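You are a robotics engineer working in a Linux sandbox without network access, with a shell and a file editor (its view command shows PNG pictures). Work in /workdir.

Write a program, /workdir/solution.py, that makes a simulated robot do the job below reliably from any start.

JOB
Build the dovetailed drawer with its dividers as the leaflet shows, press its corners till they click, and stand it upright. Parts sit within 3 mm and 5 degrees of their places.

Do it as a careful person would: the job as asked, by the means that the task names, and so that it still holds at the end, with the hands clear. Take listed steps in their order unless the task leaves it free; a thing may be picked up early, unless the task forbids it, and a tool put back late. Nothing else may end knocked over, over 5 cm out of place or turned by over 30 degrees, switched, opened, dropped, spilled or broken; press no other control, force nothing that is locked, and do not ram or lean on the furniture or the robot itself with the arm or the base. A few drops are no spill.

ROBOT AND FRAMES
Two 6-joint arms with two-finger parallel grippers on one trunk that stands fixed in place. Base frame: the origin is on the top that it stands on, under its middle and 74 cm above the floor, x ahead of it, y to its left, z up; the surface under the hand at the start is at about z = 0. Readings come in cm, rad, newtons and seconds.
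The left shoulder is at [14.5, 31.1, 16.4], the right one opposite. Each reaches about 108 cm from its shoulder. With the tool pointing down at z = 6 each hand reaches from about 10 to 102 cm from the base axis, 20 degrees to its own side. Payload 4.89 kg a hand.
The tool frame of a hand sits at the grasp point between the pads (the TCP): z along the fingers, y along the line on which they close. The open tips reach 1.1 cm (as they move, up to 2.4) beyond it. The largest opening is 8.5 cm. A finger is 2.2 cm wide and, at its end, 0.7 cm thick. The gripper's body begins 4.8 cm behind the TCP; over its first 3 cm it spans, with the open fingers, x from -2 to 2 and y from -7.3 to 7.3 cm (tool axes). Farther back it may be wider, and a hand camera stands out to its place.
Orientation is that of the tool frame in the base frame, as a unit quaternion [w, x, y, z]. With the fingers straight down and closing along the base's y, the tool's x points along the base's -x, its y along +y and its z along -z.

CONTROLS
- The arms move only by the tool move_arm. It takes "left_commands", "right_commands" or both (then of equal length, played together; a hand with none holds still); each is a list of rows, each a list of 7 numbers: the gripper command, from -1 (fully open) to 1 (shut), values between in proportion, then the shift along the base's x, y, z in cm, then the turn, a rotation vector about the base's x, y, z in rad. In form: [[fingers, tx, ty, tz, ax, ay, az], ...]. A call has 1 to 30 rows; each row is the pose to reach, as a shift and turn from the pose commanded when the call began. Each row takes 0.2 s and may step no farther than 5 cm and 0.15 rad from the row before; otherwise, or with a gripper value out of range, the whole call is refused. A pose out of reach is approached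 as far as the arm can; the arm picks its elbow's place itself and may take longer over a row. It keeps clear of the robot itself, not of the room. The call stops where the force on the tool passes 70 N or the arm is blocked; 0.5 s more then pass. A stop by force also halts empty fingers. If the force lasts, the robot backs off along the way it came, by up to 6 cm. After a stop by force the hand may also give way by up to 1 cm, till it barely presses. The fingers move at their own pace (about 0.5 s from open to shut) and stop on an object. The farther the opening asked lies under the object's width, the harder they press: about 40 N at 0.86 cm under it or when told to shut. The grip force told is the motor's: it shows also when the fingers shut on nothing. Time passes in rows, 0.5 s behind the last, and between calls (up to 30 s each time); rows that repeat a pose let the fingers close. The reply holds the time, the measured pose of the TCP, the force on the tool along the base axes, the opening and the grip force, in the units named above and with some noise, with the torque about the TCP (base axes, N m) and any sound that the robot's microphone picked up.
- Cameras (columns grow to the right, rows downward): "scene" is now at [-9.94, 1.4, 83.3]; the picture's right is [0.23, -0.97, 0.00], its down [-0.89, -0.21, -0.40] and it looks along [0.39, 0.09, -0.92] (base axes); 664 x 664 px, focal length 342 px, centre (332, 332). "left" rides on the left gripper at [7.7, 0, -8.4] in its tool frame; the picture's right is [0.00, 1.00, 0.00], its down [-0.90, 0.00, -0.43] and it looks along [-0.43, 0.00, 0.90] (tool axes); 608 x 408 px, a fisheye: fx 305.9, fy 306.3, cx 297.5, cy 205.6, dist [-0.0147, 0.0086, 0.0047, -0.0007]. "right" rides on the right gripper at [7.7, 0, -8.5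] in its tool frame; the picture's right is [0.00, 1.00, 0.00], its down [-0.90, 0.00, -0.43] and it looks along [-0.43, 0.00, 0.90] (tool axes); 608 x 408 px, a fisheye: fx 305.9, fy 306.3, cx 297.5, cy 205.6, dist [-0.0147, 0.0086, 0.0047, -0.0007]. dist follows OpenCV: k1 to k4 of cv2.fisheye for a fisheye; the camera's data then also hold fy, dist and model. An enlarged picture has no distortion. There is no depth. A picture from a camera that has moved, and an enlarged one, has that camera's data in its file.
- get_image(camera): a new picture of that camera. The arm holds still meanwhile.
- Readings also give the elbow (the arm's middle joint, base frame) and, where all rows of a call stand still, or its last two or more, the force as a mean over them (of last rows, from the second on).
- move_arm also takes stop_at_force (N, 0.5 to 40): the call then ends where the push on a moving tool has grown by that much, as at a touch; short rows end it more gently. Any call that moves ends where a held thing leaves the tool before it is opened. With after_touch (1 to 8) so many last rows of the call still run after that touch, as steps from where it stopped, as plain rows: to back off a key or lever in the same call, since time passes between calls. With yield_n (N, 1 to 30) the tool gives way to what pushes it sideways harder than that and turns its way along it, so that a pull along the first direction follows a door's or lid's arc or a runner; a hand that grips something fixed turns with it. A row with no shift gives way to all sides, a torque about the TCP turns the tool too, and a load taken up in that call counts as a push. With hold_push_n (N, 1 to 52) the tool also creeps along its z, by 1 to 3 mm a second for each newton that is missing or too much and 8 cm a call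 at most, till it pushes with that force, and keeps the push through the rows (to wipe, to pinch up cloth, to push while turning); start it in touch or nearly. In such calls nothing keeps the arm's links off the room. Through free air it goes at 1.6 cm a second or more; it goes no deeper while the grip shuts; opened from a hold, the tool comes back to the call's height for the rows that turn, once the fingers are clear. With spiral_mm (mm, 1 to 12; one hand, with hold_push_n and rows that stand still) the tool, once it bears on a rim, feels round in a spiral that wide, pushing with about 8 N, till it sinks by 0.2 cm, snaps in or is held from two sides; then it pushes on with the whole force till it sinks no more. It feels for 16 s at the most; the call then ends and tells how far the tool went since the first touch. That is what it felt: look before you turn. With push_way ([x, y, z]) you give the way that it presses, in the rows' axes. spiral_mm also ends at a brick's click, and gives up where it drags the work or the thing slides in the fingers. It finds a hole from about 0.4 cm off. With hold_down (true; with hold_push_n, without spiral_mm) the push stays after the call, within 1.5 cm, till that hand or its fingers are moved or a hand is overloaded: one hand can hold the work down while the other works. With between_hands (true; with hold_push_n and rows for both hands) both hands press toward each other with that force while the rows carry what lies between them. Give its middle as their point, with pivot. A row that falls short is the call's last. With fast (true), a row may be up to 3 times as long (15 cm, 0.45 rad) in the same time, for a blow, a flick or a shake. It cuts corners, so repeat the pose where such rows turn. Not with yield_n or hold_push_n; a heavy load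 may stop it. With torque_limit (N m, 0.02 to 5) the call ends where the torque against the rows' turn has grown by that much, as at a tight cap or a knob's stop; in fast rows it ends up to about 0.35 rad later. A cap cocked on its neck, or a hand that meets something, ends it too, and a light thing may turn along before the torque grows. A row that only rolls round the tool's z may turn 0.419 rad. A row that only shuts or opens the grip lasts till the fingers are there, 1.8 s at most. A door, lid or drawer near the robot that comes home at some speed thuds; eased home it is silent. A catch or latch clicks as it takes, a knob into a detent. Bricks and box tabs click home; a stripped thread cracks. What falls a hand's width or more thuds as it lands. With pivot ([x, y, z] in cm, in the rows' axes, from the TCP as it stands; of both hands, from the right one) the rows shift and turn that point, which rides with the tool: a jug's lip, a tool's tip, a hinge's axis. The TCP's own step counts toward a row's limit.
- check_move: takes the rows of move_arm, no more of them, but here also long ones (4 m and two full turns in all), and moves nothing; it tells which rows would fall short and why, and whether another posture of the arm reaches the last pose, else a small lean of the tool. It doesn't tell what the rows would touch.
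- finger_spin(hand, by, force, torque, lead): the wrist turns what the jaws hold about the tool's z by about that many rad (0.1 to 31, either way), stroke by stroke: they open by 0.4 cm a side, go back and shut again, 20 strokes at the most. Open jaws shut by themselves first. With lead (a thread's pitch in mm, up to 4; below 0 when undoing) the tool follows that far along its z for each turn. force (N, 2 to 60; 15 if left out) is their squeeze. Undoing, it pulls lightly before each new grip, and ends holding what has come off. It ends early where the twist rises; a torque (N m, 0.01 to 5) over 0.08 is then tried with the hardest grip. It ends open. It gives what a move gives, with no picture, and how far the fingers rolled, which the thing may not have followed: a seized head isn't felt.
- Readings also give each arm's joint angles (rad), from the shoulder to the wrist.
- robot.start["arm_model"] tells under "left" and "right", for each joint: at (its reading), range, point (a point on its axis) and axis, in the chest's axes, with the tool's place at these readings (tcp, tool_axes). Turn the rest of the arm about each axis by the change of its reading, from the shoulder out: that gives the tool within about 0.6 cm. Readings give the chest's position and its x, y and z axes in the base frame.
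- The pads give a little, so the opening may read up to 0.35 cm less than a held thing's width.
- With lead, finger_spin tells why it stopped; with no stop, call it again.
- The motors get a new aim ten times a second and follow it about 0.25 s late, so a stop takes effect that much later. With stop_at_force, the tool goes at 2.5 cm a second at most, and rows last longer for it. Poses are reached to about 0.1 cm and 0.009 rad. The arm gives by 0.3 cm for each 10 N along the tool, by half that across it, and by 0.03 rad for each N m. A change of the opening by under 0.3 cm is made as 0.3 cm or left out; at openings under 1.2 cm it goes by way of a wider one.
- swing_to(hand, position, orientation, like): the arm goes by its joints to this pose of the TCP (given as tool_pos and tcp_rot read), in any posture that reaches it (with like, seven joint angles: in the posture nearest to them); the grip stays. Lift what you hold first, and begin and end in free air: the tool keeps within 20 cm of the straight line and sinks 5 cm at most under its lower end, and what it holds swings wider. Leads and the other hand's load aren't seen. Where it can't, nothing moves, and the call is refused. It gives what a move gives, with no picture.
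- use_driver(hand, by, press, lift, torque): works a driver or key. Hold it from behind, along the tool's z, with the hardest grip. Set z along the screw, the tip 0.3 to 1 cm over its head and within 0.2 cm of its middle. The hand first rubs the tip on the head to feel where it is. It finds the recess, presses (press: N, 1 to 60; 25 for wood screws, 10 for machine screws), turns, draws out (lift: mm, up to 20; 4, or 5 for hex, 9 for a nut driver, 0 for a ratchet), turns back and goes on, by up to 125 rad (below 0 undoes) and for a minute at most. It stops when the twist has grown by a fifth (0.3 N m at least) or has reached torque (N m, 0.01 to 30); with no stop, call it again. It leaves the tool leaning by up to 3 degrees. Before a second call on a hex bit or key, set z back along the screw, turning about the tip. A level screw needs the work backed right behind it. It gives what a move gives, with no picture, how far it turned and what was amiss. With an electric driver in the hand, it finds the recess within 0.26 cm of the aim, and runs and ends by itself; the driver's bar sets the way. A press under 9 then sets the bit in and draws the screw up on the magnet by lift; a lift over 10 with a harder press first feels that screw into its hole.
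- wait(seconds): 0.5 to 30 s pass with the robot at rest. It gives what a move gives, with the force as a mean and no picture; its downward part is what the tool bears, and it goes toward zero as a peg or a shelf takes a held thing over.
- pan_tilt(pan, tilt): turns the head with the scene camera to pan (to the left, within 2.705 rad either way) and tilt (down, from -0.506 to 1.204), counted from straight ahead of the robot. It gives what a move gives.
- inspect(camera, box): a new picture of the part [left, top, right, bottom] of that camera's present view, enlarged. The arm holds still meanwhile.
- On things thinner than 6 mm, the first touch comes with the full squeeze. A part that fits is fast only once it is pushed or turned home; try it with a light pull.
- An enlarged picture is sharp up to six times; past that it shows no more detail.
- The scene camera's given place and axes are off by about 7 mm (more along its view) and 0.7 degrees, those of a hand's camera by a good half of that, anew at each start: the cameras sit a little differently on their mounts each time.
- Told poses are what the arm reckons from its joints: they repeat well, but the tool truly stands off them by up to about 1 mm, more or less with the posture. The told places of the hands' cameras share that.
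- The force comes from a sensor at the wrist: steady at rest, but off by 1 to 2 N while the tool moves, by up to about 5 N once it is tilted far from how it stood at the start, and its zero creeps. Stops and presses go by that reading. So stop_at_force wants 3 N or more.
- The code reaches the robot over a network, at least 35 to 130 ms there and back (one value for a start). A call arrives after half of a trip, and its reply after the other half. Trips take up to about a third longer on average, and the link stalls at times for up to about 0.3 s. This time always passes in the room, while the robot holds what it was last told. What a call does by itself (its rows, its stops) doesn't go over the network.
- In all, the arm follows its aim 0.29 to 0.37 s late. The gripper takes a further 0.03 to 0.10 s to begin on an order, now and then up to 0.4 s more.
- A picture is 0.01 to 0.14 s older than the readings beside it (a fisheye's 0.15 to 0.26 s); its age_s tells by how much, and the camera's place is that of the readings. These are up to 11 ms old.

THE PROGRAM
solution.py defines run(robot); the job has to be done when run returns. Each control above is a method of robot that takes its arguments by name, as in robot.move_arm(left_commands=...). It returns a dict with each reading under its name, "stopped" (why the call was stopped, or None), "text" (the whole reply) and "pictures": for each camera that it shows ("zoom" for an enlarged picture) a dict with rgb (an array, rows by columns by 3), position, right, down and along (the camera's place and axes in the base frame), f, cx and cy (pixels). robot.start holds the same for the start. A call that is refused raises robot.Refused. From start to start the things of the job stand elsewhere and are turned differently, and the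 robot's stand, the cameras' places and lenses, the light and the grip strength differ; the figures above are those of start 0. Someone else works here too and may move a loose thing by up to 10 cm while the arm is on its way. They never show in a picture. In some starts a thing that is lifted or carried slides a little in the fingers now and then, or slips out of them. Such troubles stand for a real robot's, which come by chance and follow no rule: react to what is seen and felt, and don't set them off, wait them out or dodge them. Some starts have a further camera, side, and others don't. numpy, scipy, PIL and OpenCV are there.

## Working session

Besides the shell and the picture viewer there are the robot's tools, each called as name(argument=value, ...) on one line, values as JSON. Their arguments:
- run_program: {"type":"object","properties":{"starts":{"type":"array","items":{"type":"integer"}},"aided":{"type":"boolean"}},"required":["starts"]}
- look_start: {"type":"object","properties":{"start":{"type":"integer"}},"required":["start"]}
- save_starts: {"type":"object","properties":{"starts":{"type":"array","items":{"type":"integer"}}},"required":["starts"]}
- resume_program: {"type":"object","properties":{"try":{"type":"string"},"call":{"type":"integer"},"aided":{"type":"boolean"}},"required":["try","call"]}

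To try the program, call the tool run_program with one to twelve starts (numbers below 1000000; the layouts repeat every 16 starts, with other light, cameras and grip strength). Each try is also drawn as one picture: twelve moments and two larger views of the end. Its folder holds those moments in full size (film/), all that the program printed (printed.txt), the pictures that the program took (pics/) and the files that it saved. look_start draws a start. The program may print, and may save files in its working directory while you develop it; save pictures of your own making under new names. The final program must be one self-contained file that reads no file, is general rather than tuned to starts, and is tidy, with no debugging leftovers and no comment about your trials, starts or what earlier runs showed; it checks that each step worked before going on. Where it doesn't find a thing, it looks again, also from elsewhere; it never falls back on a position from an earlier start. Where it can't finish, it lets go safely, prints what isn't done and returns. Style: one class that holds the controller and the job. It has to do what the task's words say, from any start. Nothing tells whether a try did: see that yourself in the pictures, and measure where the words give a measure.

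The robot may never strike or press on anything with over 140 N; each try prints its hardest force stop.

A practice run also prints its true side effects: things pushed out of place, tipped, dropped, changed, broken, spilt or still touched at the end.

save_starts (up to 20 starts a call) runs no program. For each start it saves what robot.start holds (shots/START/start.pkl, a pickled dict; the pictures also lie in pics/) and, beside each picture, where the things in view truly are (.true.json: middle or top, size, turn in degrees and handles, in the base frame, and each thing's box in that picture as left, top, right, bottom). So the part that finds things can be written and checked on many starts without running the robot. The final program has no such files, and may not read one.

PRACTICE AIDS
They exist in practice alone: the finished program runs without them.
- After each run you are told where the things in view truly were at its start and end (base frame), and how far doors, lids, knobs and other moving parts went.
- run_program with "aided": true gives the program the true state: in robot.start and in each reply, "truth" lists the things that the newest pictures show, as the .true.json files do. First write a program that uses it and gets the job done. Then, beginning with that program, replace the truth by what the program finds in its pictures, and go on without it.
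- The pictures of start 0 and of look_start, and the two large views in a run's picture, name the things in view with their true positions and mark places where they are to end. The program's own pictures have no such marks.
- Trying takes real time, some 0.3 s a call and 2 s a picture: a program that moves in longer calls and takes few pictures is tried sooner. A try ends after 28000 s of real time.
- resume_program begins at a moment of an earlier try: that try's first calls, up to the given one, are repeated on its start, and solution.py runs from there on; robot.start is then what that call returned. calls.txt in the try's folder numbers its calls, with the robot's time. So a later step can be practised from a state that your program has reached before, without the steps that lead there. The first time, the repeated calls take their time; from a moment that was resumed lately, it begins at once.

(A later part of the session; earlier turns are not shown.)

```bash
cd /workdir; cat src/b_arm.py src/c_models.py src/d_robot.py
```

```text
# ---------------------------------------------------------------- the arms

HANDS = ("left", "right")
OTHER = {"left": "right", "right": "left"}
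UPPER_ARM, FOREARM, WRIST_OFFSET, WRIST, HAND = 42.5, 39.2, 13.4, 10.0, 24.2
DOWN = pose(axes=np.diag([-1.0, 1.0, -1.0]))


def tool_pose(place, yaw=0.0, lean=0.0):
    """Fingers down, then leaning by `lean` degrees towards the heading `yaw`; the camera is on the other side."""
    return pose(place) @ spin(Z, yaw) @ spin(Y, -lean) @ DOWN


def make_arm(start, hand):
    model = start["arm_model"][hand]
    chest = pose(start["chest position"], np.array(start["chest axes"]).T)
    return Record(base=apply(chest, model["point"][0]), side=1 if hand == "left" else -1,
                  limits=np.array(model["range"])[[0, 1, 3, 4, 5, 6]])


def joints_for(arm, tool):
    """The joint angles, elbow up, that put the tool at a pose; None if there are none."""
    wrist = tool[:3, 3] - HAND * tool[:3, 2] - arm.base
    radius = np.hypot(*wrist[:2])
    if radius < WRIST_OFFSET + 1:
        return None
    azimuth = np.arctan2(wrist[1], wrist[0]) + arm.side * np.arcsin(WRIST_OFFSET / radius)
    out, across = np.array([[np.cos(azimuth), np.sin(azimuth), 0], [-np.sin(azimuth), np.cos(azimuth), 0]])
    link = np.cross(tool[:3, 2], across)
    link /= np.linalg.norm(link)
    ahead, up = (wrist - WRIST * link) @ np.c_[out, Z]
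    cosine = (ahead ** 2 + up ** 2 - UPPER_ARM ** 2 - FOREARM ** 2) / (2 * UPPER_ARM * FOREARM)
    if abs(cosine) > 1:
        return None
    elbow = np.arccos(cosine)
    shoulder = np.arctan2(ahead, up) - np.arctan2(FOREARM * np.sin(elbow), UPPER_ARM + FOREARM * cosine)
    return np.array([-arm.side * azimuth, shoulder, elbow, shoulder + elbow + np.arctan2(link[2], link @ out),
                     np.arccos(-arm.side * tool[:3, 2] @ across),
                     arm.side * np.arctan2(-link @ tool[:3, 1], -link @ tool[:3, 0])])


def posture(arm, joints):
    """The tool's pose, and the corners of the arm's centre line from the base to the wrist."""
    azimuth, shoulder, elbow, pitch, tilt, roll = joints * [-arm.side, 1, 1, 1, 1, arm.side]
    out, across = np.array([[np.cos(azimuth), np.sin(azimuth), 0], [-np.sin(azimuth), np.cos(azimuth), 0]])
    pitch -= shoulder + elbow
    link, offset = np.cos(pitch) * out + np.sin(pitch) * Z, -arm.side * WRIST_OFFSET * across
    corners = np.cumsum([arm.base, offset, UPPER_ARM * (np.sin(shoulder) * out + np.cos(shoulder) * Z), -offset,
                         FOREARM * (np.sin(shoulder + elbow) * out + np.cos(shoulder + elbow) * Z), offset, WRIST * link], 0)
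    along = np.sin(tilt) * np.cross(across, link) - arm.side * np.cos(tilt) * across
    x = np.sin(roll) * np.cross(along, link) - np.cos(roll) * link
    return pose(corners[-1] + HAND * along, np.c_[x, np.cross(along, x), along]), corners


def tip_reach(opening):
    """How far the fingertips stand out beyond the TCP."""
    return np.sqrt(5.7 ** 2 - max(opening / 2 - 0.63, 0) ** 2) - 3.3


@functools.lru_cache(None)
def gripper(opening):
    tip, half = tip_reach(opening), opening / 2
    pieces = [block((-3.8, 3.8), (-4.3, 4.3), (-14.2, -6.3)), block((-2, 2), (-3.7, 3.7), (-6.3, -4.8))]
    for s in (-1, 1):
        root = block((-1.5, 1.5), (s * (half - 0.05), s * (half + 2.2)), [tip - 3.8])
        pieces += [np.vstack([root, block((-1.2, 1.2), (s * (half - 0.05), s * (half + 0.9)), [tip + 0.1])]),
                   np.vstack([root, block((-2, 2), (s * 0.5, s * 6.5), [-6.5])])]
    return bulk(pieces)


def beads(start, end, radius, count=4):
    """Balls (centre and radius) along a line."""
    balls = np.full((count, 4), float(radius))
    balls[:, :3] = start + np.arange(count)[:, None] * np.subtract(end, start) / (count - 1)
    return balls


def finger_balls(opening):
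    tip, half = tip_reach(opening), opening / 2
    return np.vstack([[(-0.6, s * (half + 0.35), tip - 0.55, 0.55), (0.6, s * (half + 0.35), tip - 0.55, 0.55),
                       (0, s * (half + 0.3), tip - 2, 1.1), (0, s * (half + 0.6), tip - 3.3, 1.2),
                       (0, s * (half + 0.8), tip - 4.8, 2), (0, s * (half / 2 + 2.8), -6, 2)] for s in (-1, 1)])


def hand_balls(tool, opening):
    """Balls that fill a hand, by its sections."""
    sections = dict(camera=beads((7.7, 0, -9.5), (4.5, 0, -11.5), 2.8, 2), palm=beads((0, 0, -9), (0, 0, -18), 4.3),
                    fingers=finger_balls(opening))
    return {name: np.c_[apply(tool, balls[:, :3]), balls[:, 3]] for name, balls in sections.items()}


def arm_balls(arm, joints, opening):
    """Balls that fill an arm, by its sections."""
    tool, c = posture(arm, joints)
    lateral, link, along = (c[1] - c[0]) / WRIST_OFFSET, (c[6] - c[5]) / WRIST, tool[:3, 2]
    return Record(root=np.vstack([beads(c[0] - 14 * Z, c[0] + 2 * Z, 6, 5),
                                  beads(c[1] - 9.6 * lateral, c[1] + 2.4 * lateral, 6),
                                  beads(c[1] + 0.4 * lateral, c[2] + 0.4 * lateral, 5, 13)]),
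                  forearm=np.vstack([beads(c[2], c[3] - 3 * lateral, 6.5, 3), beads(c[3], c[4], 4.5, 8)]),
                  wrist=np.vstack([beads(c[4] - 1.3 * lateral, c[5] - 0.7 * lateral, 4),
                                   beads(c[5] - link, c[6] + link, 4), beads(c[6] - 2 * along, c[6] + 6 * along, 4, 3)]),
                  **hand_balls(tool, opening))


POLE = np.vstack([beads((0, 0, 2), (0, 0, 7), 5, 2), beads((-3.7, 0, 10), (-15.7, 0, 70), 1.2, 25)])


def pinch(point, yaw, lean, width):
    """The tool pose whose fingertips, shut on this width, reach down to the point with their lower corners."""
    aside = 1.1 * np.clip(lean / 45, -1, 1)
    lift = (1.1 - abs(aside)) * abs(np.sin(np.radians(lean)))
    return shift(z=lift) @ tool_pose(point, yaw, lean) @ shift(x=-aside, z=-tip_reach(width))


@functools.lru_cache(None)
def pinches(width, bite):
    """Pinches from above on a board that lies along x, each with its distance from the middle."""
    return [(pinch((offset, 0, -bite), yaw, lean, width), abs(offset))
            for yaw in (0, 180) for lean in range(-45, 46, 15) for offset in (0, 1.5, -1.5, 3, -3, 5, -5, 7, -7)]


def holds(part):
    """All the ways to pinch a board, in its own frame."""
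    low, high = part.handle.points.min(0), part.handle.points.max(0)
    size = high - low
    for (along, across, up), sign in itertools.product(itertools.permutations(range(3)), (1, -1)):
        if size[along] > 15 and size[across] < 6:
            y, z = np.eye(3)[across], sign * np.eye(3)[up]
            face = pose((low + high + z * size) / 2, np.c_[np.cross(y, z), y, z])
            for tool, offset in pinches(size[across], min(part.bite, size[up] - 0.12)):
                yield Record(tool=face @ tool, offset=offset, up=z, width=size[across], opening=size[across] + part.slack)


def squeezed(grip, shape):
    """A part's pose in the tool's frame once the pads have set it square and midway between them."""
    axis = abs(grip[1, :3]).argmax()
    grip = turn(np.cross(grip[:3, axis] * np.sign(grip[1, axis]), Y)) @ grip
    return shift(y=-apply(grip, (shape.points.min(0) + shape.points.max(0)) / 2)[1]) @ grip


def slack_doubt(grip):
    """How a held part may lie otherwise than thought, in its own axes: the pads leave it three ways."""
    closing = abs(grip[1, :3]) > 0.7
    return np.r_[np.where(closing, 0.08, 0.3), np.where(closing, 0.04, 0.008)]


def roomiest(options):
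    """Of the options, each a cost, its gaps and a choice, the one whose least gap most outweighs its cost.
    Gives that gap and the choice, which is None if all are too tight."""
    best, result = -np.inf, (-np.inf, None)
    for cost, gaps, choice in sorted(options, key=lambda option: option[0]):
        for spare in itertools.accumulate(gaps, min, initial=2.0):
            if spare < 0.2 or spare - cost <= best:
                break
        else:
            best, result = spare - cost, (spare, choice)
    return result


def between(start, goal, pace):
    """Evenly spaced poses after the start, up to the goal, no more than `pace` cm apart."""
    step = difference(start, goal)
    count = int(np.ceil(max(np.linalg.norm(step[:3]) / pace, np.linalg.norm(step[3:]) / 0.1) - 1e-6))
    return [moved(start, step * (i + 1) / count) for i in range(count)]


def swing(arm, start, goal):
    """Tool poses after the start, up to the goal, as the joints turn evenly."""
    probes = [posture(arm, joints)[0] for joints in np.linspace(start, goal, 5)]
    longest = max(max(np.linalg.norm(step[:3]) / 3.0, np.linalg.norm(step[3:]) / 0.11)
                  for step in map(difference, probes, probes[1:]))
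    return [posture(arm, joints)[0] for joints in np.linspace(start, goal, int(4 * longest) + 2)[1:]]
# ---------------------------------------------------------------- the parts
# Drawer frame: x from front to back, y from its underside to its open top, z from its left side to its right.

HEIGHT, WIDTH, INSIDE, THICK = 5.6, 18.9, 9.3, 1.0
GROOVE, GROOVE_DEPTH, PLAY = (0.94, 1.43), 0.42, 0.03
BOTTOM_Y = sum(GROOVE) / 2
WALLS = ("back", "front")
CLICKS = 3  # back, front and right side each click once as their corners come home
DADOS, DADO_WIDTH, SLOTS = (WIDTH / 2 - 2.89, WIDTH / 2 + 2.89), 0.67, (-3.2, 3.2)
FRONT = Record(way=-1, thick=1.4, flare=0.2, tails=((0.82, 2.32), (3.28, 4.78)))
BACK = Record(way=1, thick=1.0, flare=0.19, tails=((0.815, 4.585),))
TIPPING_GRASP = tool_pose((INSIDE + BACK.thick / 2, HEIGHT - 1.9, WIDTH / 2), -90, 45) @ shift(z=-tip_reach(BACK.thick))
FOOTPRINT = block(np.linspace(-INSIDE - 2.4, INSIDE + 1, 12), np.linspace(-WIDTH, HEIGHT, 12), [1])


def side_pieces(outer, inner):
    floor = inner + np.sign(outer - inner) * GROOVE_DEPTH
    xs = (PLAY - INSIDE, INSIDE - PLAY)
    pieces = [block(xs, (0, HEIGHT), (outer, floor)), block(xs, (0, GROOVE[0]), (floor, inner)),
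              block(xs, (GROOVE[1], HEIGHT), (floor, inner))]
    for wall in (FRONT, BACK):
        for low, high in wall.tails:
            tip = block([wall.way * (INSIDE + wall.thick)], (low - wall.flare, high + wall.flare), (outer, inner))
            pieces.append(np.vstack([block([wall.way * xs[1]], (low, high), (outer, inner)), tip]))
    return pieces


def wall_pieces(wall):
    def depth(*values):
        return [wall.way * (INSIDE + value) for value in values]

    zs = (THICK, WIDTH - THICK)
    pieces = [block(depth(GROOVE_DEPTH, wall.thick), (0, HEIGHT), zs), block(depth(0, GROOVE_DEPTH), (0, GROOVE[0]), zs)]
    cuts = [zs[0]] + [z + s * DADO_WIDTH / 2 for z in DADOS for s in (-1, 1)] + [zs[1]]
    pieces += [block(depth(0, GROOVE_DEPTH), (GROOVE[1], HEIGHT), cuts[i:i + 2]) for i in (0, 2, 4)]
    sockets = [(y + s * PLAY, y + s * (PLAY + wall.flare)) for tail in wall.tails for y, s in zip(tail, (-1, 1))]
    cuts = [(0, 0)] + sockets + [(HEIGHT, HEIGHT)]
    for low, high in zip(cuts[::2], cuts[1::2]):
        for root, tip, way in ((zs[0], 0, 1), (zs[1], WIDTH, -1)):
            pieces.append(np.vstack([block(depth(d), (low[k] + ease, high[k] - ease), levels)
                                     for ease, levels in ((0, (root, tip + way * 0.12)), (0.12, [tip]))
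                                     for k, d in enumerate((ease, wall.thick - ease))]))
    return pieces


def knob_piece():
    angles = np.arange(8) * np.pi / 4
    return np.array([[-INSIDE - d, 2.95 + 0.95 * np.cos(a), WIDTH / 2 + 0.95 * np.sin(a)]
                     for a in angles for d in (1.4, 3.0)])


def bottom_pieces():
    def plate(x, z, half):
        return block((-x, x), (BOTTOM_Y - half, BOTTOM_Y + half), (WIDTH / 2 - z, WIDTH / 2 + z))

    return [np.vstack([plate(8.85, 8.4, 0.2), plate(9.08, 8.4, 0.09), plate(9.05, 8.85, 0.08)]),
            np.vstack([plate(9.45, 7.0, 0.2), plate(9.26, 8.4, 0.2), plate(9.65, 7.38, 0.09), plate(9.46, 8.4, 0.09)])]


def divider_pieces(half, slots, solid_half):
    """Own frame: x along it, y across it, z up from its lower edge."""
    def bar(xs, low, high):
        return np.vstack([block(xs, (-0.3, 0.3), (low + 0.1 * (low == 0), high - 0.1 * (high == 3.8))),
                          block(xs, (-0.2, 0.2), (low, high))])

    cuts = [-half] + [x + s * 0.34 for x in slots for s in (-1, 1)] + [half]
    return [bar(cuts[i:i + 2], *(solid_half if i % 2 else (0, 3.8))) for i in range(5)]


def stand_pieces(half, top):
    """A holder for boards that stand along its x."""
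    return [block((-7, 7), (-half, half), (0, 1))] + [block((s * 5, s * 6.6), (-half, half), (1, top)) for s in (-1, 1)]


def make_parts():
    """All things by name, each lying as it does in the kit.  To be fitted, a part is held across its own y.

    sure: share of its edges that proves it is found; bite: how far the fingertips go over it at the most;
    slack: how much wider than it the fingers open; ruddy: how much redder than the table it is at the least;
    seats: its possible poses in the drawer; ready: height above the seat just before it engages;
    keys: points that have to meet; sights: good directions, in its own frame, to watch that from."""
    def sights(x, y, z):
        return unit(block((-x, x), (-y, y), [z]))

    def wall(kind, rounded, place, sure):
        x = kind.way * (INSIDE + kind.thick / 2)
        return Record(shape=solid(wall_pieces(kind), rounded), pose=place @ spin(Y, 90), sure=sure, slack=1.2,
                      keys=np.array([(x, HEIGHT / 2, 1), (x, HEIGHT / 2, 6)]), sights=sights(0, 0.9, 0.45))

    def divider(shape, y, seat):
        return Record(shape=shape, pose=shift(0, y, 1), sure=0.55, slack=1.8, ready=4.6,
                      seats=[seat, seat @ spin(Z, 180)], keys=block(shape.box[[0, -1], 0], [0], [0]),
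                      sights=sights(0, 0.8, 0.6), stand="rack", ruddy=0.17)

    long = solid(divider_pieces(9.65, SLOTS, (0, 1.9)))
    short = solid(divider_pieces(8.4, np.subtract(DADOS, WIDTH / 2), (1.9, 3.8)))
    along = shift(y=BOTTOM_Y + 0.2) @ spin(X, -90)
    across = shift(z=WIDTH / 2) @ along @ spin(Z, 90)
    parts = {
        "left side": Record(shape=solid(side_pieces(0, THICK)), pose=SAME, sure=0.78),
        "back": wall(BACK, [], shift(z=INSIDE + BACK.thick), 0.78),
        "front": wall(FRONT, [knob_piece()], shift(z=-INSIDE), 0.55),
        "bottom": Record(shape=solid(bottom_pieces(), outline=True), pose=shift(0, -BOTTOM_Y, 0.4), sure=0.5, bite=3,
                         slack=3.6, seats=[SAME, spin(Z, 180, (0, BOTTOM_Y, 0))], ready=17.9, stand="holder",
                         keys=block((-9.4, 9.4), [BOTTOM_Y], [1]), sights=sights(0.62, 0.28, 0.7)),
        "right side": Record(shape=solid(side_pieces(WIDTH, WIDTH - THICK)), pose=shift(z=THICK - WIDTH), sure=0.78,
                             keys=block((-10, 10), [HEIGHT / 2], [WIDTH - 0.5]), sights=sights(0, 0.94, 0.34)),
        "first long divider": divider(long, 5.7, shift(z=DADOS[0]) @ along),
        "second long divider": divider(long, 1.9, shift(z=DADOS[1]) @ along),
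        "first short divider": divider(short, -1.9, shift(x=SLOTS[0]) @ across),
        "second short divider": divider(short, -5.7, shift(x=SLOTS[1]) @ across),
        "rack": Record(shape=solid(stand_pieces(8, 2.8)), pose=SAME, sure=0.55, stand="rack"),
        "holder": Record(shape=solid(stand_pieces(4, 3.4)), pose=SAME, sure=0.45, stand="holder"),
        "leaflet": Record(shape=solid([np.vstack([block((-9.65, 9.65), (-21, 21), [0]), block([3.75], (-21, 21), [26.5])])],
                                      spacing=1), pose=SAME, sure=0.5)}
    usual = dict(stand=None, lost=True, fallen=False, ruddy=-1, bite=1.7, slack=1.6, seats=[SAME], ready=1.4)
    return {name: Record(**{**usual, "name": name, "handle": part.shape, **vars(part)}) for name, part in parts.items()}
# ---------------------------------------------------------------- the robot at work


class Trouble(Exception):
    """A step did not go as it should."""


class DrawerBuilder:
    def __init__(self, robot):
        self.robot, self.now = robot, robot.start
        self.arms = {hand: make_arm(robot.start, hand) for hand in HANDS}
        self.aim = {hand: self.tool(hand) for hand in HANDS}
        self.jaw = {hand: -1.0 for hand in HANDS}
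        self.held = {hand: None for hand in HANDS}
        self.cameras = {hand: Record(lens=robot.start["pictures"][hand], pose=SAME, told=SAME,
                                     eye=inverse(self.tool(hand)) @ camera_pose(robot.start["pictures"][hand]),
                                     doubt=[0.4, 0.4, 0.7] + [0.007] * 3) for hand in HANDS}
        self.parts = make_parts()
        self.drawer = self.parts["left side"]
        self.members = [(self.drawer.shape, SAME)]
        self.unseen = Record(shape=bulk([block((5, 120), (-120, 120), (-1, 20)), block((50, 120), (-120, 120), (0, 28))]),
                             pose=SAME)
        self.mat, self.site, self.clicks, self.setbacks = None, None, 0, 0
        self.dice = np.random.default_rng(0)

    def whim(self):
        """A chance cost, growing with the setbacks in a step, that makes a new try differ from the last."""
        return 0.2 * self.setbacks * self.dice.random()

    # ------------------------------------------------------------ moving

    def tool(self, hand):
        w, x, y, z = self.now[hand + "_tcp_rot"]
        return pose(self.now[hand + "_tool_pos"], Rotation.from_quat([x, y, z, w]).as_matrix())

    def opening(self, hand):
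        return self.now[hand + "_gripper_width"]

    def force(self, hand):
        return np.array(self.now.get(hand + "_mean force", self.now[hand + "_force"]))

    def feel(self):
        """Takes in the last reply: clicks, and whether a held part is still there."""
        self.clicks += str(self.now.get("heard")).count("snap")
        for hand, part in self.held.items():
            if part:
                part.pose = self.tool(hand) @ part.grip
                if "left the tool" in str(self.now["stopped"]) or self.opening(hand) < part.width / 2:
                    self.held[hand], part.lost, part.fallen = None, True, True
                    raise Trouble(f"the {part.name} slipped out of the fingers")

    def play(self, hand, path, guard=None):
        """Runs the tool through the poses; True if a touch of `guard` newtons ended that early."""
        options = {"stop_at_force": guard} if guard else {}
        for k in range(0, len(path), 28):
            stretch = path[k:k + 28]
            rows = [[self.jaw[hand]] + difference(self.aim[hand], tool).tolist() for tool in stretch]
            self.now = self.robot.move_arm(**{hand + "_commands": rows}, **options)
            miss = difference(stretch[-1], self.tool(hand))
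            give = 0.05 * np.linalg.norm(self.force(hand))
            short = np.linalg.norm(miss[:3]) > 0.4 + give or np.linalg.norm(miss[3:]) > 0.03 + 0.1 * give
            stopped = self.now["stopped"]
            self.aim[hand] = self.tool(hand) if stopped or short else stretch[-1]
            self.feel()
            if guard and stopped:
                return True
            if stopped or short:
                raise Trouble(f"the {hand} arm did not get through ({stopped or 'out of reach'})")
        return False

    def move(self, hand, goal, pace=1.0, guard=None):
        return self.play(hand, between(self.aim[hand], goal, pace) + [goal] * 2, guard)

    def fingers(self, hand, opening):
        command = float(np.clip(1 - opening / 4.25, -1, 1))
        if command != self.jaw[hand]:
            self.jaw[hand] = command
            self.play(hand, [self.aim[hand]])

    def free_hands(self):
        return [hand for hand in HANDS if not self.held[hand]]

    def things(self, *apart):
        return [part for part in self.parts.values() if not part.lost and all(part is not other for other in apart)]

    def sections(self, hand, tool):
        """The balls that fill an arm, by its sections."""
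        return vars(arm_balls(self.arms[hand], joints_for(self.arms[hand], tool), self.opening(hand)))

    def arm_body(self, hand, tool):
        """An arm as an obstacle, with the distance that the robot keeps from itself."""
        return Record(balls=np.vstack([balls + [0, 0, 0, 2 if name == "camera" else 4]
                                       for name, balls in self.sections(hand, tool).items()]))

    def obstacles(self, hand):
        """All that stands in this hand's way, the other arm included."""
        return [self.arm_body(OTHER[hand], self.aim[OTHER[hand]]), self.unseen] + self.things(self.held[hand])

    def room(self, hand, tool, bodies, opening, load=None, handled=(), deft=1):
        """The least gap between the arm, with its tool at this pose, and itself or the bodies.
        The fingers may touch those that are handled, and their gap to the others counts `deft` times."""
        arm = self.arms[hand]
        joints = joints_for(arm, tool)
        if joints is None or (abs(joints - arm.limits.mean(1)) > np.ptp(arm.limits, axis=1) / 2 - 0.06).any():
            return -np.inf
        mine = arm_balls(arm, joints, opening)
        stiff = np.vstack([mine.wrist + [0, 0, 0, 1], mine.camera, mine.palm])
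        outer, trunk = np.vstack([mine.fingers, stiff]), np.vstack([mine.root, POLE])
        if (outer[:, 2] - outer[:, 3]).min() < -0.1 or abs(np.cos(joints[4])) > 0.83 or joints[2] < 0.25:
            return -np.inf
        gaps = [gap(np.vstack([mine.wrist, mine.palm, mine.fingers]), trunk).min() - 4,
                gap(mine.camera, np.vstack([trunk, mine.forearm])).min() - 2.2]
        if load is not None:
            points = apply(tool @ load.grip, load.shape.points[::6])
            outer = np.vstack([outer, as_balls(points)])
            gaps += [points[:, 2].min(), gap(outer, trunk).min()]
        outer = np.vstack([outer, mine.forearm])
        weights = np.where(np.arange(len(outer)) < len(mine.fingers), deft, 1)
        return min(gaps + [(clearance(outer, body) * weights).min() for body in bodies]
                   + [clearance(stiff, body).min() for body in handled])

    def route(self, hand, goal, tries=400):
        """Poses that lead to the goal by the joints: detours grow from both ends till they meet."""
        arm, bodies = self.arms[hand], self.obstacles(hand)

        def room(tool):
            return min(self.room(hand, tool, bodies, self.opening(hand), self.held[hand]), tool[2, 3] - 2.4)

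        def wanted(tool):
            return min(2.5, *(spare + 0.15 * np.linalg.norm(tool[:3, 3] - place) for place, spare in ends))

        def free(start, end):
            path = swing(arm, start, end)
            return all(room(tool) >= wanted(tool) for offset in (2, 0, 3, 1) for tool in path[offset::4])

        ends = [(tool[:3, 3], room(tool) - 0.3) for tool in (self.aim[hand], goal)]
        if ends[1][1] < -0.3:
            return None
        trees = [[[joints_for(arm, tool)]] for tool in (self.aim[hand], goal)]
        for attempt in range(tries):
            mine, others = trees[attempt % 2], trees[1 - attempt % 2]
            branch = mine[self.dice.integers(len(mine))]
            if attempt:
                step = self.dice.normal([0, 0, 8, 0, 0, 0], [5, 5, 5, 0.15, 0.15, 0.15]) * self.dice.uniform(0.3, 1.5)
                joints = joints_for(arm, moved(posture(arm, branch[-1])[0], step))
                if joints is None or not free(branch[-1], joints):
                    continue
                branch = branch + [joints]
                mine.append(branch)
            partner = max(others, key=lambda other: posture(arm, other[-1])[0][2, 3] * self.dice.random())
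            if free(branch[-1], partner[-1]):
                stops, path = (partner + branch[::-1]) if attempt % 2 else (branch + partner[::-1]), []
                while len(stops) > 1:
                    last = next(k for k in range(len(stops) - 1, 0, -1) if k == 1 or free(stops[0], stops[k]))
                    path += swing(arm, stops[0], stops[last])
                    stops = stops[last:]
                return path + [goal] * 2
        return None

    def travel(self, hand, goal):
        path = self.route(hand, goal)
        if path is None:
            raise Trouble(f"there is no free way for the {hand} arm")
        self.play(hand, path)

    def back_off(self, hand):
        """Draws the empty fingers clear: along their length, or straight up if the arm has no room for that."""
        ways, bodies = (self.aim[hand] @ shift(z=-6), shift(z=6) @ self.aim[hand]), self.obstacles(hand)[:2]
        self.move(hand, max(ways, key=lambda tool: min(self.room(hand, tool, bodies, self.opening(hand)), 0)), guard=15)

    def fixtures(self, hand):
        """What stands in this hand's way besides the parts, while the other hand is parked."""
        return [self.arm_body(OTHER[hand], self.parking(OTHER[hand])), self.unseen]

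    def parking(self, hand):
        return tool_pose((34, self.arms[hand].side * 60, 35), self.arms[hand].side * 30)

    def park(self, hand):
        if np.linalg.norm(difference(self.aim[hand], self.parking(hand))) > 0.5:
            self.travel(hand, self.parking(hand))
```

```bash
cd /workdir; cat src/e_seeing.py
```

```text
    # ------------------------------------------------------------ seeing

    def screens(self, hand, tool):
        """What of the robot may come before this hand's camera, with its tool at this pose."""
        other = OTHER[hand]
        mine, theirs = self.sections(hand, tool), self.sections(other, self.tool(other))
        links = [arm[name] for arm in (mine, theirs) for name in ("root", "forearm", "wrist")] + [theirs["camera"]]
        return [Record(balls=np.vstack(links)), Record(shape=gripper(round(self.opening(hand), 1)), pose=tool),
                Record(shape=gripper(round(self.opening(other), 1)), pose=self.tool(other))]

    def view(self, hand, points, margin=10):
        """An enlarged picture of the points by a hand's camera."""
        camera = self.cameras[hand]
        lens, size = camera.lens, np.array(camera.lens["rgb"].shape[1::-1])
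        local = apply(inverse(self.tool(hand) @ camera.eye @ camera.pose), points)
        radius = np.hypot(local[:, 0], local[:, 1])
        angle = np.arctan2(radius, local[:, 2])
        bent = angle * np.polyval(list(lens["dist"][::-1]) + [1], angle ** 2) / np.maximum(radius, 1e-9)
        pixels = np.clip(local[:, :2] * bent[:, None] * lens["f"] + [lens["cx"], lens["cy"]], 0, size)
        middle, half = (pixels.max(0) + pixels.min(0)) / 2, np.clip(np.ptp(pixels, axis=0) / 2 + margin, 50, 240)
        box = np.clip([middle - half, middle + half], 0, size).astype(int).ravel().tolist()
        view = make_view(self.robot.inspect(camera=hand, box=box)["pictures"]["zoom"], camera, 0.01)
        view.screens = self.screens(hand, self.tool(hand))
        return view

    def vantage(self, hand, spots, sights, ranges, watched=(), sweeps=()):
        """Takes the hand to where its camera sees the spots from near one of the directions `sights`, past all
        but the watched things and clear of the other arm's poses `sweeps`; False if there is no such place."""
        middle, arm = spots.mean(0), self.arms[hand]
        self.fingers(hand, 8.5)
        bodies = self.obstacles(hand) + [self.arm_body(OTHER[hand], tool) for tool in sweeps]
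        mount, present = inverse(self.cameras[hand].eye), joints_for(arm, self.aim[hand])
        rolls, options, choices = [spin(Z, roll) @ spin(X, -9) for roll in range(0, 360, 45)], [], []
        for azimuth, elevation in itertools.product(range(0, 360, 15), (10, 20, 32, 45, 58, 70, 82)):
            axes = spin(Z, azimuth) @ spin(Y, 90 + elevation)
            angle = np.arccos(np.clip(max(sights @ -axes[:3, 2]), -1, 1))
            for far, roll in itertools.product(ranges if angle < 0.7 else (), rolls):
                eye = pose(middle - far * axes[:3, 2]) @ axes @ roll
                joints, local = joints_for(arm, eye @ mount), apply(inverse(eye), spots)
                if joints is not None and (abs(local[:, :2]) < local[:, 2:] * [1.0, 0.65]).all():
                    options.append((angle + far / 50 + 0.06 * abs(joints - present).max() + self.whim(), eye))
        for cost, eye in sorted(options, key=lambda option: option[0]):
            tool = eye @ mount
            if len(choices) < 80 and tool[2, 3] > 6 and self.room(hand, tool, bodies, 8.5) > 2:
                screens = self.screens(hand, tool) + self.things(*watched)
                choices.append((cost + 2 * np.any([hidden(body, spots, eye[:3, 3]) for body in screens], 0).mean(), tool))
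        for _, tool in sorted(choices, key=lambda choice: choice[0])[:8]:
            path = self.route(hand, tool, 80)
            if path:
                self.play(hand, path)
                return True
        return False

    def overview(self, place, sight=Z):
        """A view from above of the table around a place, by the nearer free hand; none if neither gets there."""
        place = np.r_[place[:2], 0]
        spots = place + block((-11, 0, 11), (-11, 0, 11), [0])
        for hand in sorted(self.free_hands(), key=lambda hand: np.linalg.norm(self.arms[hand].base - place)):
            self.park(OTHER[hand])
            if self.vantage(hand, spots, unit(np.array([sight])), (46, 50), self.things()):
                return [self.view(hand, place + block((-20, 20), (-20, 20), [0]), 0)]
        return []

    def inside_mat(self, points):
        """How far the points lie inside the mat's outline."""
        return -(self.mat[:, :2] @ np.atleast_2d(points)[:, :2].T + self.mat[:, 2:]).max(0)

    def grounded(self, body):
        """The lift that sets a body on the mat or on the bare table."""
        return shift(z=0.2 * (self.inside_mat(centre(body))[0] > 0) - apply(body.pose, body.shape.points)[:, 2].min())

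    def group(self, part):
        """The part with all that shares a holder with it."""
        return [other for other in self.parts.values() if other is part or part.stand and other.stand == part.stand]

    def locate(self, part, views):
        """Moves a part and its group to where the views show them best; True if that is sure."""
        group = self.group(part)
        whole, known, best, found = together(group), self.things(*group), 0, SAME
        for place, view in candidates(views, whole, known):
            guess = Record(shape=whole.shape, pose=place)
            far = max(np.linalg.norm(centre(guess) - view.pose[:3, 3]) / 45, 1)
            search([view], guess, lattice((E[0], 0.6 * far, 0.2), (E[1], 0.6 * far, 0.2), (E[5], 0.06, 0.02)), blur=0.25)
            probes = [Record(shape=body.shape, pose=guess.pose @ body.pose, doubt=[0.5 * far] * 3 + [0.02] * 3)
                      for body in group]
            fit([view], probes, known, far * np.array([0.5, 0.3, 0.2, 0.15]))
            merit = np.mean([probe.share * framed(view, apply(probe.pose, probe.shape.points)).mean() for probe in probes])
            if merit > best:
                best, found = merit, self.grounded(guess) @ guess.pose
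        for body in group:
            body.pose, body.merit, body.lost = found @ body.pose, best, best < min(body.sure for body in group)
        return not part.lost

    def retrieve(self, part, place):
        """Looks around a place, from three sides, for a fallen part, however it lies; True if it is surely found."""
        views = [view for sight in ((0.3, 0.45, 1), (-0.3, 0, 1), (0.3, -0.45, 1)) for view in self.overview(place, sight)]
        if part is not self.drawer or len(self.members) == 1:
            return len(views) > 1 and self.pick_out(part, views)
        for angle in (90, 0):
            part.pose = part.origin @ spin(X, angle)
            part.fallen = not self.locate(part, views)
            if not part.fallen:
                break
        return not part.lost

    def pick_out(self, part, views):
        known, (frame, half), last, best = self.things(part), plank(part.shape), part.pose[:3, :3], 0
        fresh = [unexplained(view, known, part.ruddy) for view in views]
        places = [box @ inverse(frame) @ twin for box in planks(fresh, half, known) for twin in twins(part.shape)]
        for place in [part.origin] + places:
            guess = Record(shape=part.shape, pose=place, doubt=[0.5] * 3 + [0.1] * 3)
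            fit(views, [guess], known, (0.3, 0.2, 0.15))
            points = as_balls(apply(guess.pose, part.shape.points))
            sunk = min([points[:, 2].min()] + [np.percentile(clearance(points, body), 10) for body in known])
            merit = guess.share * search(fresh, guess, np.zeros((1, 6)), known) * (100 + np.trace(last.T @ place[:3, :3]))
            if guess.share > min(part.sure, 0.55) and sunk > -0.4 and merit > best:
                best, part.pose, part.lost = merit, guess.pose, False
        return not part.lost

    def find(self, part, views=()):
        """Looks for a part in the views, then from above where it seems to be, then from other places."""
        if views and self.locate(part, views):
            return
        guess = centre(part)
        for place in [guess] + sorted(block((26, 48), range(-48, 73, 24), [0]), key=lambda place: np.linalg.norm(place - guess)):
            if self.retrieve(part, place) if part.fallen else self.locate(part, self.overview(place)):
                return
        raise Trouble(f"the {part.name} is nowhere to be seen")

    def survey(self):
        """Finds the mat by the head camera, and all the things around it by the hands' cameras."""
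        for hand in HANDS:
            self.move(hand, shift(z=max(0, 36 - self.aim[hand][2, 3])) @ self.aim[hand], 2.5)
        for hand in HANDS:
            self.park(hand)
        for pan in (0.0, 0.4, -0.4, None):
            scene = make_view(self.robot.get_image(camera="scene")["pictures"]["scene"], Record(pose=SAME), 0.01)
            outline = green_sheet(scene)
            if outline is not None:
                break
            if pan is None:
                raise Trouble("the mat is nowhere to be seen")
            self.now = self.robot.pan_tilt(pan=pan, tilt=1.15)
        middle = np.r_[(outline.min(0) + outline.max(0)) / 2, 0]
        box = project(scene, middle + block((16, 50), (-40, 40), (0, 28)))
        box = np.clip([box.min(0), box.max(0)], 0, scene.mask.shape[::-1]).astype(int).ravel().tolist()
        behind = make_view(self.robot.inspect(camera="scene", box=box)["pictures"]["zoom"], scene.mount, 0.01)
        views = self.overview(middle + 50 * Y) + self.overview(middle + 25 * Y)
        for view in self.overview(middle):
            views.append(view)
            outline = next(sheet for sheet in (green_sheet(view), outline) if sheet is not None)
        self.mat = ConvexHull(outline).equations
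        views += self.overview(middle + (-6, -30, 0)) + self.overview(middle + (17, -32, 0))
        leaflet = self.parts["leaflet"]
        self.find(leaflet, [behind])
        behind.stance.doubt = stance_doubt(1)
        refit(views + [behind], leaflet, (), (1.8, 1.2, 0.7, 0.4), 2)
        for name in ("left side", "back", "rack", "right side", "front", "holder"):
            self.find(self.parts[name], views)
        front, back = self.parts["front"], self.parts["back"]
        if front.pose[:3, 1] @ back.pose[:3, 1] < 0:
            # Face down, the front shows no groove; the two walls lie the same way round.
            front.pose = slid(front, centre(front), 180)
        self.unseen = Record(shape=bulk([block((10, 80), (-120, 120), (0, 28))]), pose=shift(x=centre(leaflet)[0]))

    def calibrate(self, hand):
        """Finds how the camera truly sits on the hand, from several views of the left side."""
        side, camera, views = self.drawer, self.cameras[hand], []
        if side.lost:
            self.find(side)
        self.park(OTHER[hand])
        self.fingers(hand, 8.5)
        before, bodies, taken = side.pose, self.obstacles(hand), [np.zeros(4)]
        stops = []
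        for dx, dy, yaw in block((-4, 0, 4, 9), (-10, -5, 0, 5, 10), range(-120, 121, 20)):
            tool = tool_pose(centre(side) + (dx, dy, 21.5), yaw)
            local = apply(inverse(tool @ camera.eye), corners(side))
            if (abs(local[:, :2]) < local[:, 2:] * [0.9, 0.6]).all() and self.room(hand, tool, bodies, 8.5) > 2:
                stops.append((np.r_[dx, dy, 10 * np.cos(np.radians(yaw)), 10 * np.sin(np.radians(yaw))], tool))
        while stops and len(views) < 5:
            stop, tool = stops.pop(np.argmax([np.linalg.norm(stop - taken, axis=1).min() for stop, _ in stops]))
            path = self.route(hand, tool, 80)
            if path:
                self.play(hand, path)
                taken.append(stop)
                view, probe = self.view(hand, corners(side), 25), Record(shape=side.shape, pose=side.pose)
                search([view], probe, lattice((E[0], 2, 0.25), (E[1], 2, 0.25), (E[2], 1, 0.5), (E[5], 0.06, 0.02)), blur=0.3)
                view.stance.pose, view.stance.doubt = side.pose @ inverse(probe.pose) @ view.stance.pose, stance_doubt(0.02)
                views.append(view)
        refit(views, side, (), (0.35, 0.25, 0.15, 0.1, 0.06), 2, mounts=[camera])
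        if len(views) < 3 or side.share < side.sure:
            side.pose, side.lost, camera.pose = before, True, SAME
            raise Trouble(f"the {hand} camera could not be calibrated")

    def spot(self, hand, part, wide=True):
        """Pins a resting part down by one picture from where the hand is; it is lost if it is not about there."""
        group, along = self.group(part), lengthwise(part)
        before, whole = [body.pose for body in group], together(group)
        view = self.view(hand, corners(whole if wide else part), 30)
        ways = np.r_[along, 0, 0, 0], np.r_[np.cross(Z, along), 0, 0, 0], E[5]
        if wide:
            search([view], whole, lattice(*zip(ways, (9, 1.8, 0.09), (0.3, 0.3, 0.03))), self.things(*group), 0.3)
            for body in group:
                body.pose = whole.pose @ body.pose
        search([view], part, lattice(*zip(ways, (1.2, 0.5, 0.03), (0.1, 0.1, 0.01))), self.things(), 0.12)
        refit([view], part, self.things(), (0.25, 0.15, 0.1, 0.06))
        if part.share < 0.75 * part.sure or part.seen < 30:
            for body, place in zip(group, before):
                body.pose, body.lost = place, True
            raise Trouble(f"the {part.name} is not where it was")

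    def glances(self, hand, regions, both):
        """Views of the regions by this hand's camera, whose place counts as true, and by the other's."""
        views = []
        for side, spread in ((hand, 0.02), (OTHER[hand], 0.12))[:1 + both]:
            mine = [self.view(side, points, 5) for points in regions]
            for view in mine:
                view.stance = mine[0].stance
                view.stance.doubt = stance_doubt(spread)
            views += mine
        return views

    def gauge(self, hand, part, views, far, beside=()):
        """Measures how a held part lies, together with the bodies beside it, and so how it has slid in the fingers."""
        bodies, results = [part, *beside], []
        starts = [[body.pose for body in bodies]]
        unslide(views, part, self.tool(hand), beside, far)
        part.doubt = slack_doubt(part.grip)
        for poses in starts + [[body.pose for body in bodies], None]:
            for body, place in zip(bodies, poses or max(results, key=lambda result: result[0])[1]):
                body.pose = place
            part.told = part.pose
            fit(views, bodies, self.things(), (0.2, 0.12, 0.07, 0.05) if poses else (0.07, 0.05))
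            results.append((part.share, [body.pose for body in bodies]))
        if part.share < 0.3:
            part.pose = self.tool(hand) @ part.grip
            raise Trouble(f"the {part.name} is not where it should be in the fingers")
        part.grip = inverse(self.tool(hand)) @ part.pose

    def examine(self, hand, part):
        """Looks at the inner face of a held wall to see on which side its groove runs."""
        inward = unit((centre(self.drawer) - centre(part)) * [1, 1, 0]) + 0.5 * Z
        if self.vantage(OTHER[hand], corners(part), unit(inward[None]), (26, 32, 38), [part]):
            views, shares = self.glances(hand, [corners(part)], True), []
            for twin in twins(part.shape)[::3]:
                probe = Record(shape=part.shape, pose=part.pose @ twin, doubt=slack_doubt(part.grip))
                unslide(views, probe, self.tool(hand), self.things(part), 3.5)
                fit(views, [probe], self.things(part))
                shares.append((probe.share, twin))
            twin = max(shares, key=lambda share: share[0])[1]
            part.grip, part.pose, part.fallen = part.grip @ twin, part.pose @ twin, False
            if twin is not SAME:
                raise Trouble(f"the {part.name} is the wrong way round")

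    def look(self, hand, part, watched, close):
        """Measures how the held part lies to the drawer."""
        drawer, before = self.drawer, self.drawer.pose
        keys = apply(shift(z=self.misfit(part)[:, 2].mean()) @ drawer.pose @ part.seat, part.keys)
        cubes = [key + block(*[(-3, 3) if close else (-7, 7)] * 3) for key in keys]
        views = self.glances(hand, cubes if close else [np.vstack(cubes)], watched)
        if not close:
            search(views, drawer, lattice((E[0], 1.2, 0.15), (E[1], 1.2, 0.15), (E[5], 0.06, 0.015)), self.things(), 0.2)
        refit(views, drawer, self.things(), (0.3, 0.2, 0.12), 0.3)
        if drawer.share < 0.3:
            drawer.pose, drawer.lost = before, True
            raise Trouble("the drawer is not where it was")
        self.gauge(hand, part, views, 1.5 if close else 3.5, [drawer])
```

```bash
cd /workdir; cat src/f_handling.py
```

```text
    # ------------------------------------------------------------ handling

    def effort(self, hand, tool):
        """How awkward a pose is for a hand."""
        return 2 * (1 + tool[2, 2]) + np.linalg.norm(tool[:2, 3] - self.arms[hand].base[:2]) / 100

    def gaps(self, hand, tool, back, opening, bodies, handled=()):
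        """The room that a hand has at a pose, and on its way there."""
        yield self.room(hand, tool, bodies, opening, handled=handled, deft=3)
        yield self.room(hand, pose(back) @ tool, bodies, opening, handled=handled, deft=3)

    def placings(self, hand, part, hold, base, bodies):
        """The ways (cost, gaps, seat) in which a part, so held, can go into a drawer that has the pose `base`."""
        for seat in part.seats:
            tool = base @ seat @ hold.tool
            if tool[2, 2] < -0.5 and abs(hold.tool[1, 1]) > 0.9 and hold.offset < 6:
                yield (0.15 * hold.offset + self.effort(hand, tool),
                       self.gaps(hand, tool, (part.ready + 5) * Z, hold.opening, bodies), seat)

    def plan(self, part, base, others, choices):
        """The room, and the best hand and hold of the choices, for bringing a part into a drawer that has the pose
        `base`; without one, for taking it up by an end so that it can be handed over."""
        options = []
        for hand in self.free_hands():
            bodies = self.fixtures(hand) + others
            for hold in choices:
                grasp, up = part.pose @ hold.tool, part.pose[:3, :3] @ hold.up
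                if grasp[2, 2] < -0.5 and up[2] > -0.2:
                    outward = np.linalg.norm(np.cross(apply(hold.tool, -3 * Z) - part.shape.middle, hold.up))
                    ends = [(-0.4 * outward, (), None)] if base is None else self.placings(hand, part, hold, base, bodies)
                    for cost, gaps, seat in ends:
                        cost += self.effort(hand, grasp) + self.whim()
                        if seat is not None:
                            cost += 0.05 * np.linalg.norm(difference(part.pose, base @ seat)[3:])
                        taking = self.gaps(hand, grasp, 10 * up, hold.opening, bodies, [part])
                        options.append((cost, itertools.chain(taking, gaps), (hand, hold)))
        return roomiest(options)

    def clasp(self, hand, part, hold):
        """Sets the open fingers round a part from close by, and shuts them."""
        grasp = part.pose @ hold.tool
        self.move(hand, grasp, 0.4, guard=6)
        if (self.tool(hand) - grasp)[:3, 3] @ part.pose[:3, :3] @ hold.up > 0.35:
            raise Trouble(f"the fingers did not get round the {part.name}")
        self.fingers(hand, 0)
        if not hold.width / 2 < self.opening(hand) < hold.width + 0.3:
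            self.fingers(hand, hold.opening)
            raise Trouble(f"the fingers did not get hold of the {part.name}")
        part.grip, part.width = squeezed(inverse(self.tool(hand)) @ part.pose, part.shape), hold.width
        self.held[hand] = part

    def drag(self, part):
        """Slides a part that lies too tight for the fingers out into the open, under their shut tips."""
        others, (frame, half), options = self.things(part), plank(part.shape), []
        frame, points = part.pose @ frame, apply(part.pose, part.shape.points[::4]) + 0.3 * Z

        def free(places):
            return min(clearance(as_balls(places), body).min() for body in others)

        def gaps(hand, tool, step):
            yield 3 + 5 * min(free(np.vstack(np.linspace(points, points + step, 8))) - min(free(points), 0.3), 0)
            for goal in (tool, shift(z=7) @ tool, pose(step / 2) @ tool, pose(step) @ tool):
                yield self.room(hand, goal, self.fixtures(hand) + others, 0, deft=3)

        for angle, far, offset in itertools.product(range(0, 360, 15), (5, 9, 13), (-5, 0, 5)):
            step = apply(spin(Z, angle), far * lengthwise(part))
            top = apply(frame, (offset, 0, np.copysign(half[2], frame[2, 2])))
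            onto_mat = np.diff(self.inside_mat([top, top + step]).clip(-5, 0))[0]
            cost = 0.1 * far - 0.01 * step @ (top - frame[:3, 3]) - min(free([top + step]), 7) + max(onto_mat, 0)
            for hand, yaw in itertools.product(self.free_hands(), range(0, 360, 90)):
                tool = pinch(top, heading(frame[:3, 0]) + yaw, 0, 0)
                options.append((cost + self.effort(hand, tool) + self.whim(), gaps(hand, tool, step), (hand, tool, step)))
        choice = roomiest(options)[1]
        if choice:
            hand, tool, step = choice
            self.touch(hand, tool)
            self.press(hand, 12)
            self.move(hand, pose(step) @ self.aim[hand], 0.5, guard=12)

    def touch(self, hand, tool):
        """Sets the shut fingertips down at this pose."""
        self.park(OTHER[hand])
        self.fingers(hand, 0)
        self.travel(hand, shift(z=7) @ tool)
        self.move(hand, shift(z=0.8) @ tool)
        if not self.move(hand, shift(z=-0.7) @ tool, 0.15, guard=5):
            raise Trouble("the fingertips met nothing")

    def pick_up(self, part, base):
        if part.lost:
            self.find(part)
        others, choices, before = self.things(part), list(holds(part)), centre(part)
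        choice = self.plan(part, base, others, choices)[1] or self.plan(part, None, others, choices)[1]
        if not choice:
            part.lost = True
            if part.fallen:
                self.drag(part)
            raise Trouble(f"there is no room to take the {part.name}")
        hand, hold = choice

        def above(height, aside=0.0):
            return part.pose @ pose(height * hold.up + aside * hold.tool[:3, 1]) @ hold.tool

        # Seen right on its edge, a thin plate shows too little of itself.
        aside = max((-1, 1), key=lambda way: self.room(hand, above(10, 7 * way), others, hold.opening)) * (hold.width < 0.5)
        self.park(OTHER[hand])
        self.fingers(hand, hold.opening)
        self.travel(hand, above(10, 7 * aside))
        self.spot(hand, part)
        if np.linalg.norm(centre(part) - before) > 3:
            raise Trouble(f"the {part.name} has been moved")
        self.move(hand, above(part.bite + 1.5, 3 * aside))
        self.spot(hand, part, wide=False)
        if aside:
            self.move(hand, above(part.bite + 1.5))
        self.clasp(hand, part, hold)
        part.origin, part.stand = part.pose, None
        self.move(hand, shift(z=6) @ self.aim[hand], 0.7)
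        return hand

    def meeting(self, giver, part, hold, place):
        """The gaps of both arms as a part, at this pose, passes from one hand to the other."""
        taker, bodies = OTHER[giver], self.things(part) + [self.unseen]
        giving, taking = place @ inverse(part.grip), place @ hold.tool
        yield self.room(giver, giving, bodies, part.width, part) - 1
        yield self.room(taker, taking, bodies, hold.opening) - 1
        yield from self.gaps(taker, taking, 9 * place[:3, :3] @ hold.up, hold.opening, [self.arm_body(giver, giving)])
        yield self.room(giver, giving @ shift(z=-6), [self.arm_body(taker, taking)], part.width + 2, deft=3)

    def hand_over(self, giver, base):
        """Passes the held part to the other hand, if possible into a hold in which it can be fitted."""
        part, taker = self.held[giver], OTHER[giver]
        self.park(taker)
        mine, bodies, options = inverse(part.grip), self.fixtures(taker) + self.things(part), []
        balls = np.vstack(list(hand_balls(mine, part.width + 2).values()))
        for hold in holds(part):
            if gap(np.vstack(list(hand_balls(hold.tool, hold.opening).values())), balls).min() > 4:
                fits = roomiest(self.placings(taker, part, hold, base, bodies))[1] is not None
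                cost = 0.15 * hold.offset + 1 + hold.tool[:3, 2] @ hold.up if fits else 5 - 0.4 * hold.offset
                apart = unit(apply(mine, -20 * Z) - apply(hold.tool, -20 * Z)) * self.arms[giver].side
                ahead = unit(np.cross(mine[:3, 2] + hold.tool[:3, 2] + 0.01, apart))
                for _ in range(40 if fits else 4):
                    middle = self.dice.uniform((30, -20, 14), (50, 20, 30))
                    place = (pose(middle) @ turn(self.dice.normal(0, (0.2, 0.5, 0.4)))
                             @ pose(axes=np.array([ahead, apart, np.cross(ahead, apart)])) @ pose(-part.shape.middle))
                    awkward = self.effort(giver, place @ mine) + self.effort(taker, place @ hold.tool)
                    options.append((cost + 0.3 * awkward + middle[2] / 30, self.meeting(giver, part, hold, place), (hold, place)))
        choice = roomiest(options)[1]
        if not choice or self.held[taker]:
            raise Trouble(f"the {part.name} cannot be handed over")
        hold, place = choice
        self.travel(giver, place @ mine)
        self.fingers(taker, hold.opening)
        for height, far in ((9, 3.5), (part.bite + 2, 1)):
            goal = part.pose @ pose(height * hold.up) @ hold.tool
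            self.travel(taker, goal) if far > 1 else self.move(taker, goal)
            before = part.pose
            self.gauge(giver, part, self.glances(taker, [corners(part)], True), far)
            if abs(corners(part) - apply(before, part.shape.box)).max() > 1.5:
                raise Trouble(f"the {part.name} has slid in the fingers")
        self.clasp(taker, part, hold)
        self.release(giver, self.opening(giver) + 2)
        return taker

    def fetch(self, part, base):
        """Gets a part into a hand, held so that it can go into a drawer that has the pose `base`; tells which hand."""
        hand = next((hand for hand in HANDS if self.held[hand] is part), None) or self.pick_up(part, base)
        for _ in range(4):
            tool = inverse(part.grip)
            hold = Record(tool=tool, opening=part.width + part.slack,
                          offset=abs(apply(tool, tip_reach(part.width) * Z) - part.shape.middle)[np.ptp(part.shape.box, axis=0).argmax()] - 0.7)
            part.seat = roomiest(self.placings(hand, part, hold, base, self.fixtures(hand) + self.things(part)))[1]
            if part.seat is not None:
                self.park(OTHER[hand])
                return hand
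            hand = self.hand_over(hand, base)
        raise Trouble(f"there is no way to hold the {part.name} for fitting it")

    def release(self, hand, opening):
        self.held[hand] = None
        self.move(hand, self.tool(hand), 0.3)
        self.fingers(hand, opening)
        self.back_off(hand)

    def misfit(self, part, height=0.0):
        """How far a part's key points are from their places, or from this height above them."""
        return apply(part.pose, part.keys) - apply(shift(z=height) @ self.drawer.pose @ part.seat, part.keys)

    def come_down(self, hand, goal):
        """Reaches the goal with every joint coming from the same side, so that their friction tells alike."""
        arm = self.arms[hand]
        joints, above = (joints_for(arm, tool) for tool in (goal, shift(z=1) @ goal))
        if joints is None or above is None:
            raise Trouble(f"the {hand} arm is at the end of its reach")
        start = posture(arm, above + np.where(above < joints - 0.002, -1, 1) * [0.005, 0, 0, 0.008, 0.012, 0.016])[0]
        self.play(hand, between(self.aim[hand], start, 0.7) + [start] + between(start, goal, 0.3) + [goal] * 2)

    def align(self, hand, part, watched):
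        """Brings the held part right over its seat, till a close look agrees."""
        for attempt in range(5):
            if attempt:
                self.look(hand, part, watched, True)
            settled = attempt and abs(self.misfit(part, part.ready)).max() < 0.3
            for _ in range(5):
                error = abs(self.misfit(part, part.ready))
                if (error <= (0.04, 0.04, 0.15)).all():
                    break
                step = difference(part.pose, shift(z=part.ready) @ self.drawer.pose @ part.seat, part.shape.middle)
                goal = moved(part.pose, step * (1 if error.max() > 0.15 else 0.7), part.shape.middle)
                self.come_down(hand, goal @ inverse(part.pose) @ self.aim[hand])
            if settled:
                return
        raise Trouble(f"the {part.name} does not come into line")

    def sink(self, hand, part):
        """Lowers the held part into its seat; where it catches, it feels round in a small circle."""
        catches = 0
        while catches < 3:
            height, top = self.misfit(part)[:, 2].mean(), self.aim[hand]
            mouth, home = shift(z=-min(1.2, height)) @ top, shift(z=-height - 0.3) @ top
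            self.play(hand, between(top, mouth, 0.12) + between(mouth, home, 0.25), guard=4 + catches)
            left = self.misfit(part)[:, 2].mean()
            if left < 0.28:
                return
            catches = catches + 1 if left > height - 0.6 else 0
            here, radius = shift(z=-0.1) @ self.aim[hand], 0.07 + 0.04 * catches
            self.play(hand, [spin(Z, 45 * k, here[:3, 3]) @ shift(x=radius) @ spin(Z, -45 * k, here[:3, 3]) @ here
                             for k in range(12)] + [here])
        raise Trouble(f"the {part.name} does not go in")

    def press(self, hand, least, clicks=0, stride=0.2):
        """Pushes straight down in steps with at least this force, and harder till so many clicks have been heard."""
        rest = self.force(hand)
        for _ in range(20):
            push = self.force(hand) - rest
            missing = (least if self.clicks >= clicks else 50) - push[2]
            if missing < 0:
                return
            deeper = min(stride, 0.1 + 0.03 * missing)
            self.move(hand, shift(0.012 * push[0], 0.012 * push[1], -deeper) @ self.aim[hand], stride / 2)
```

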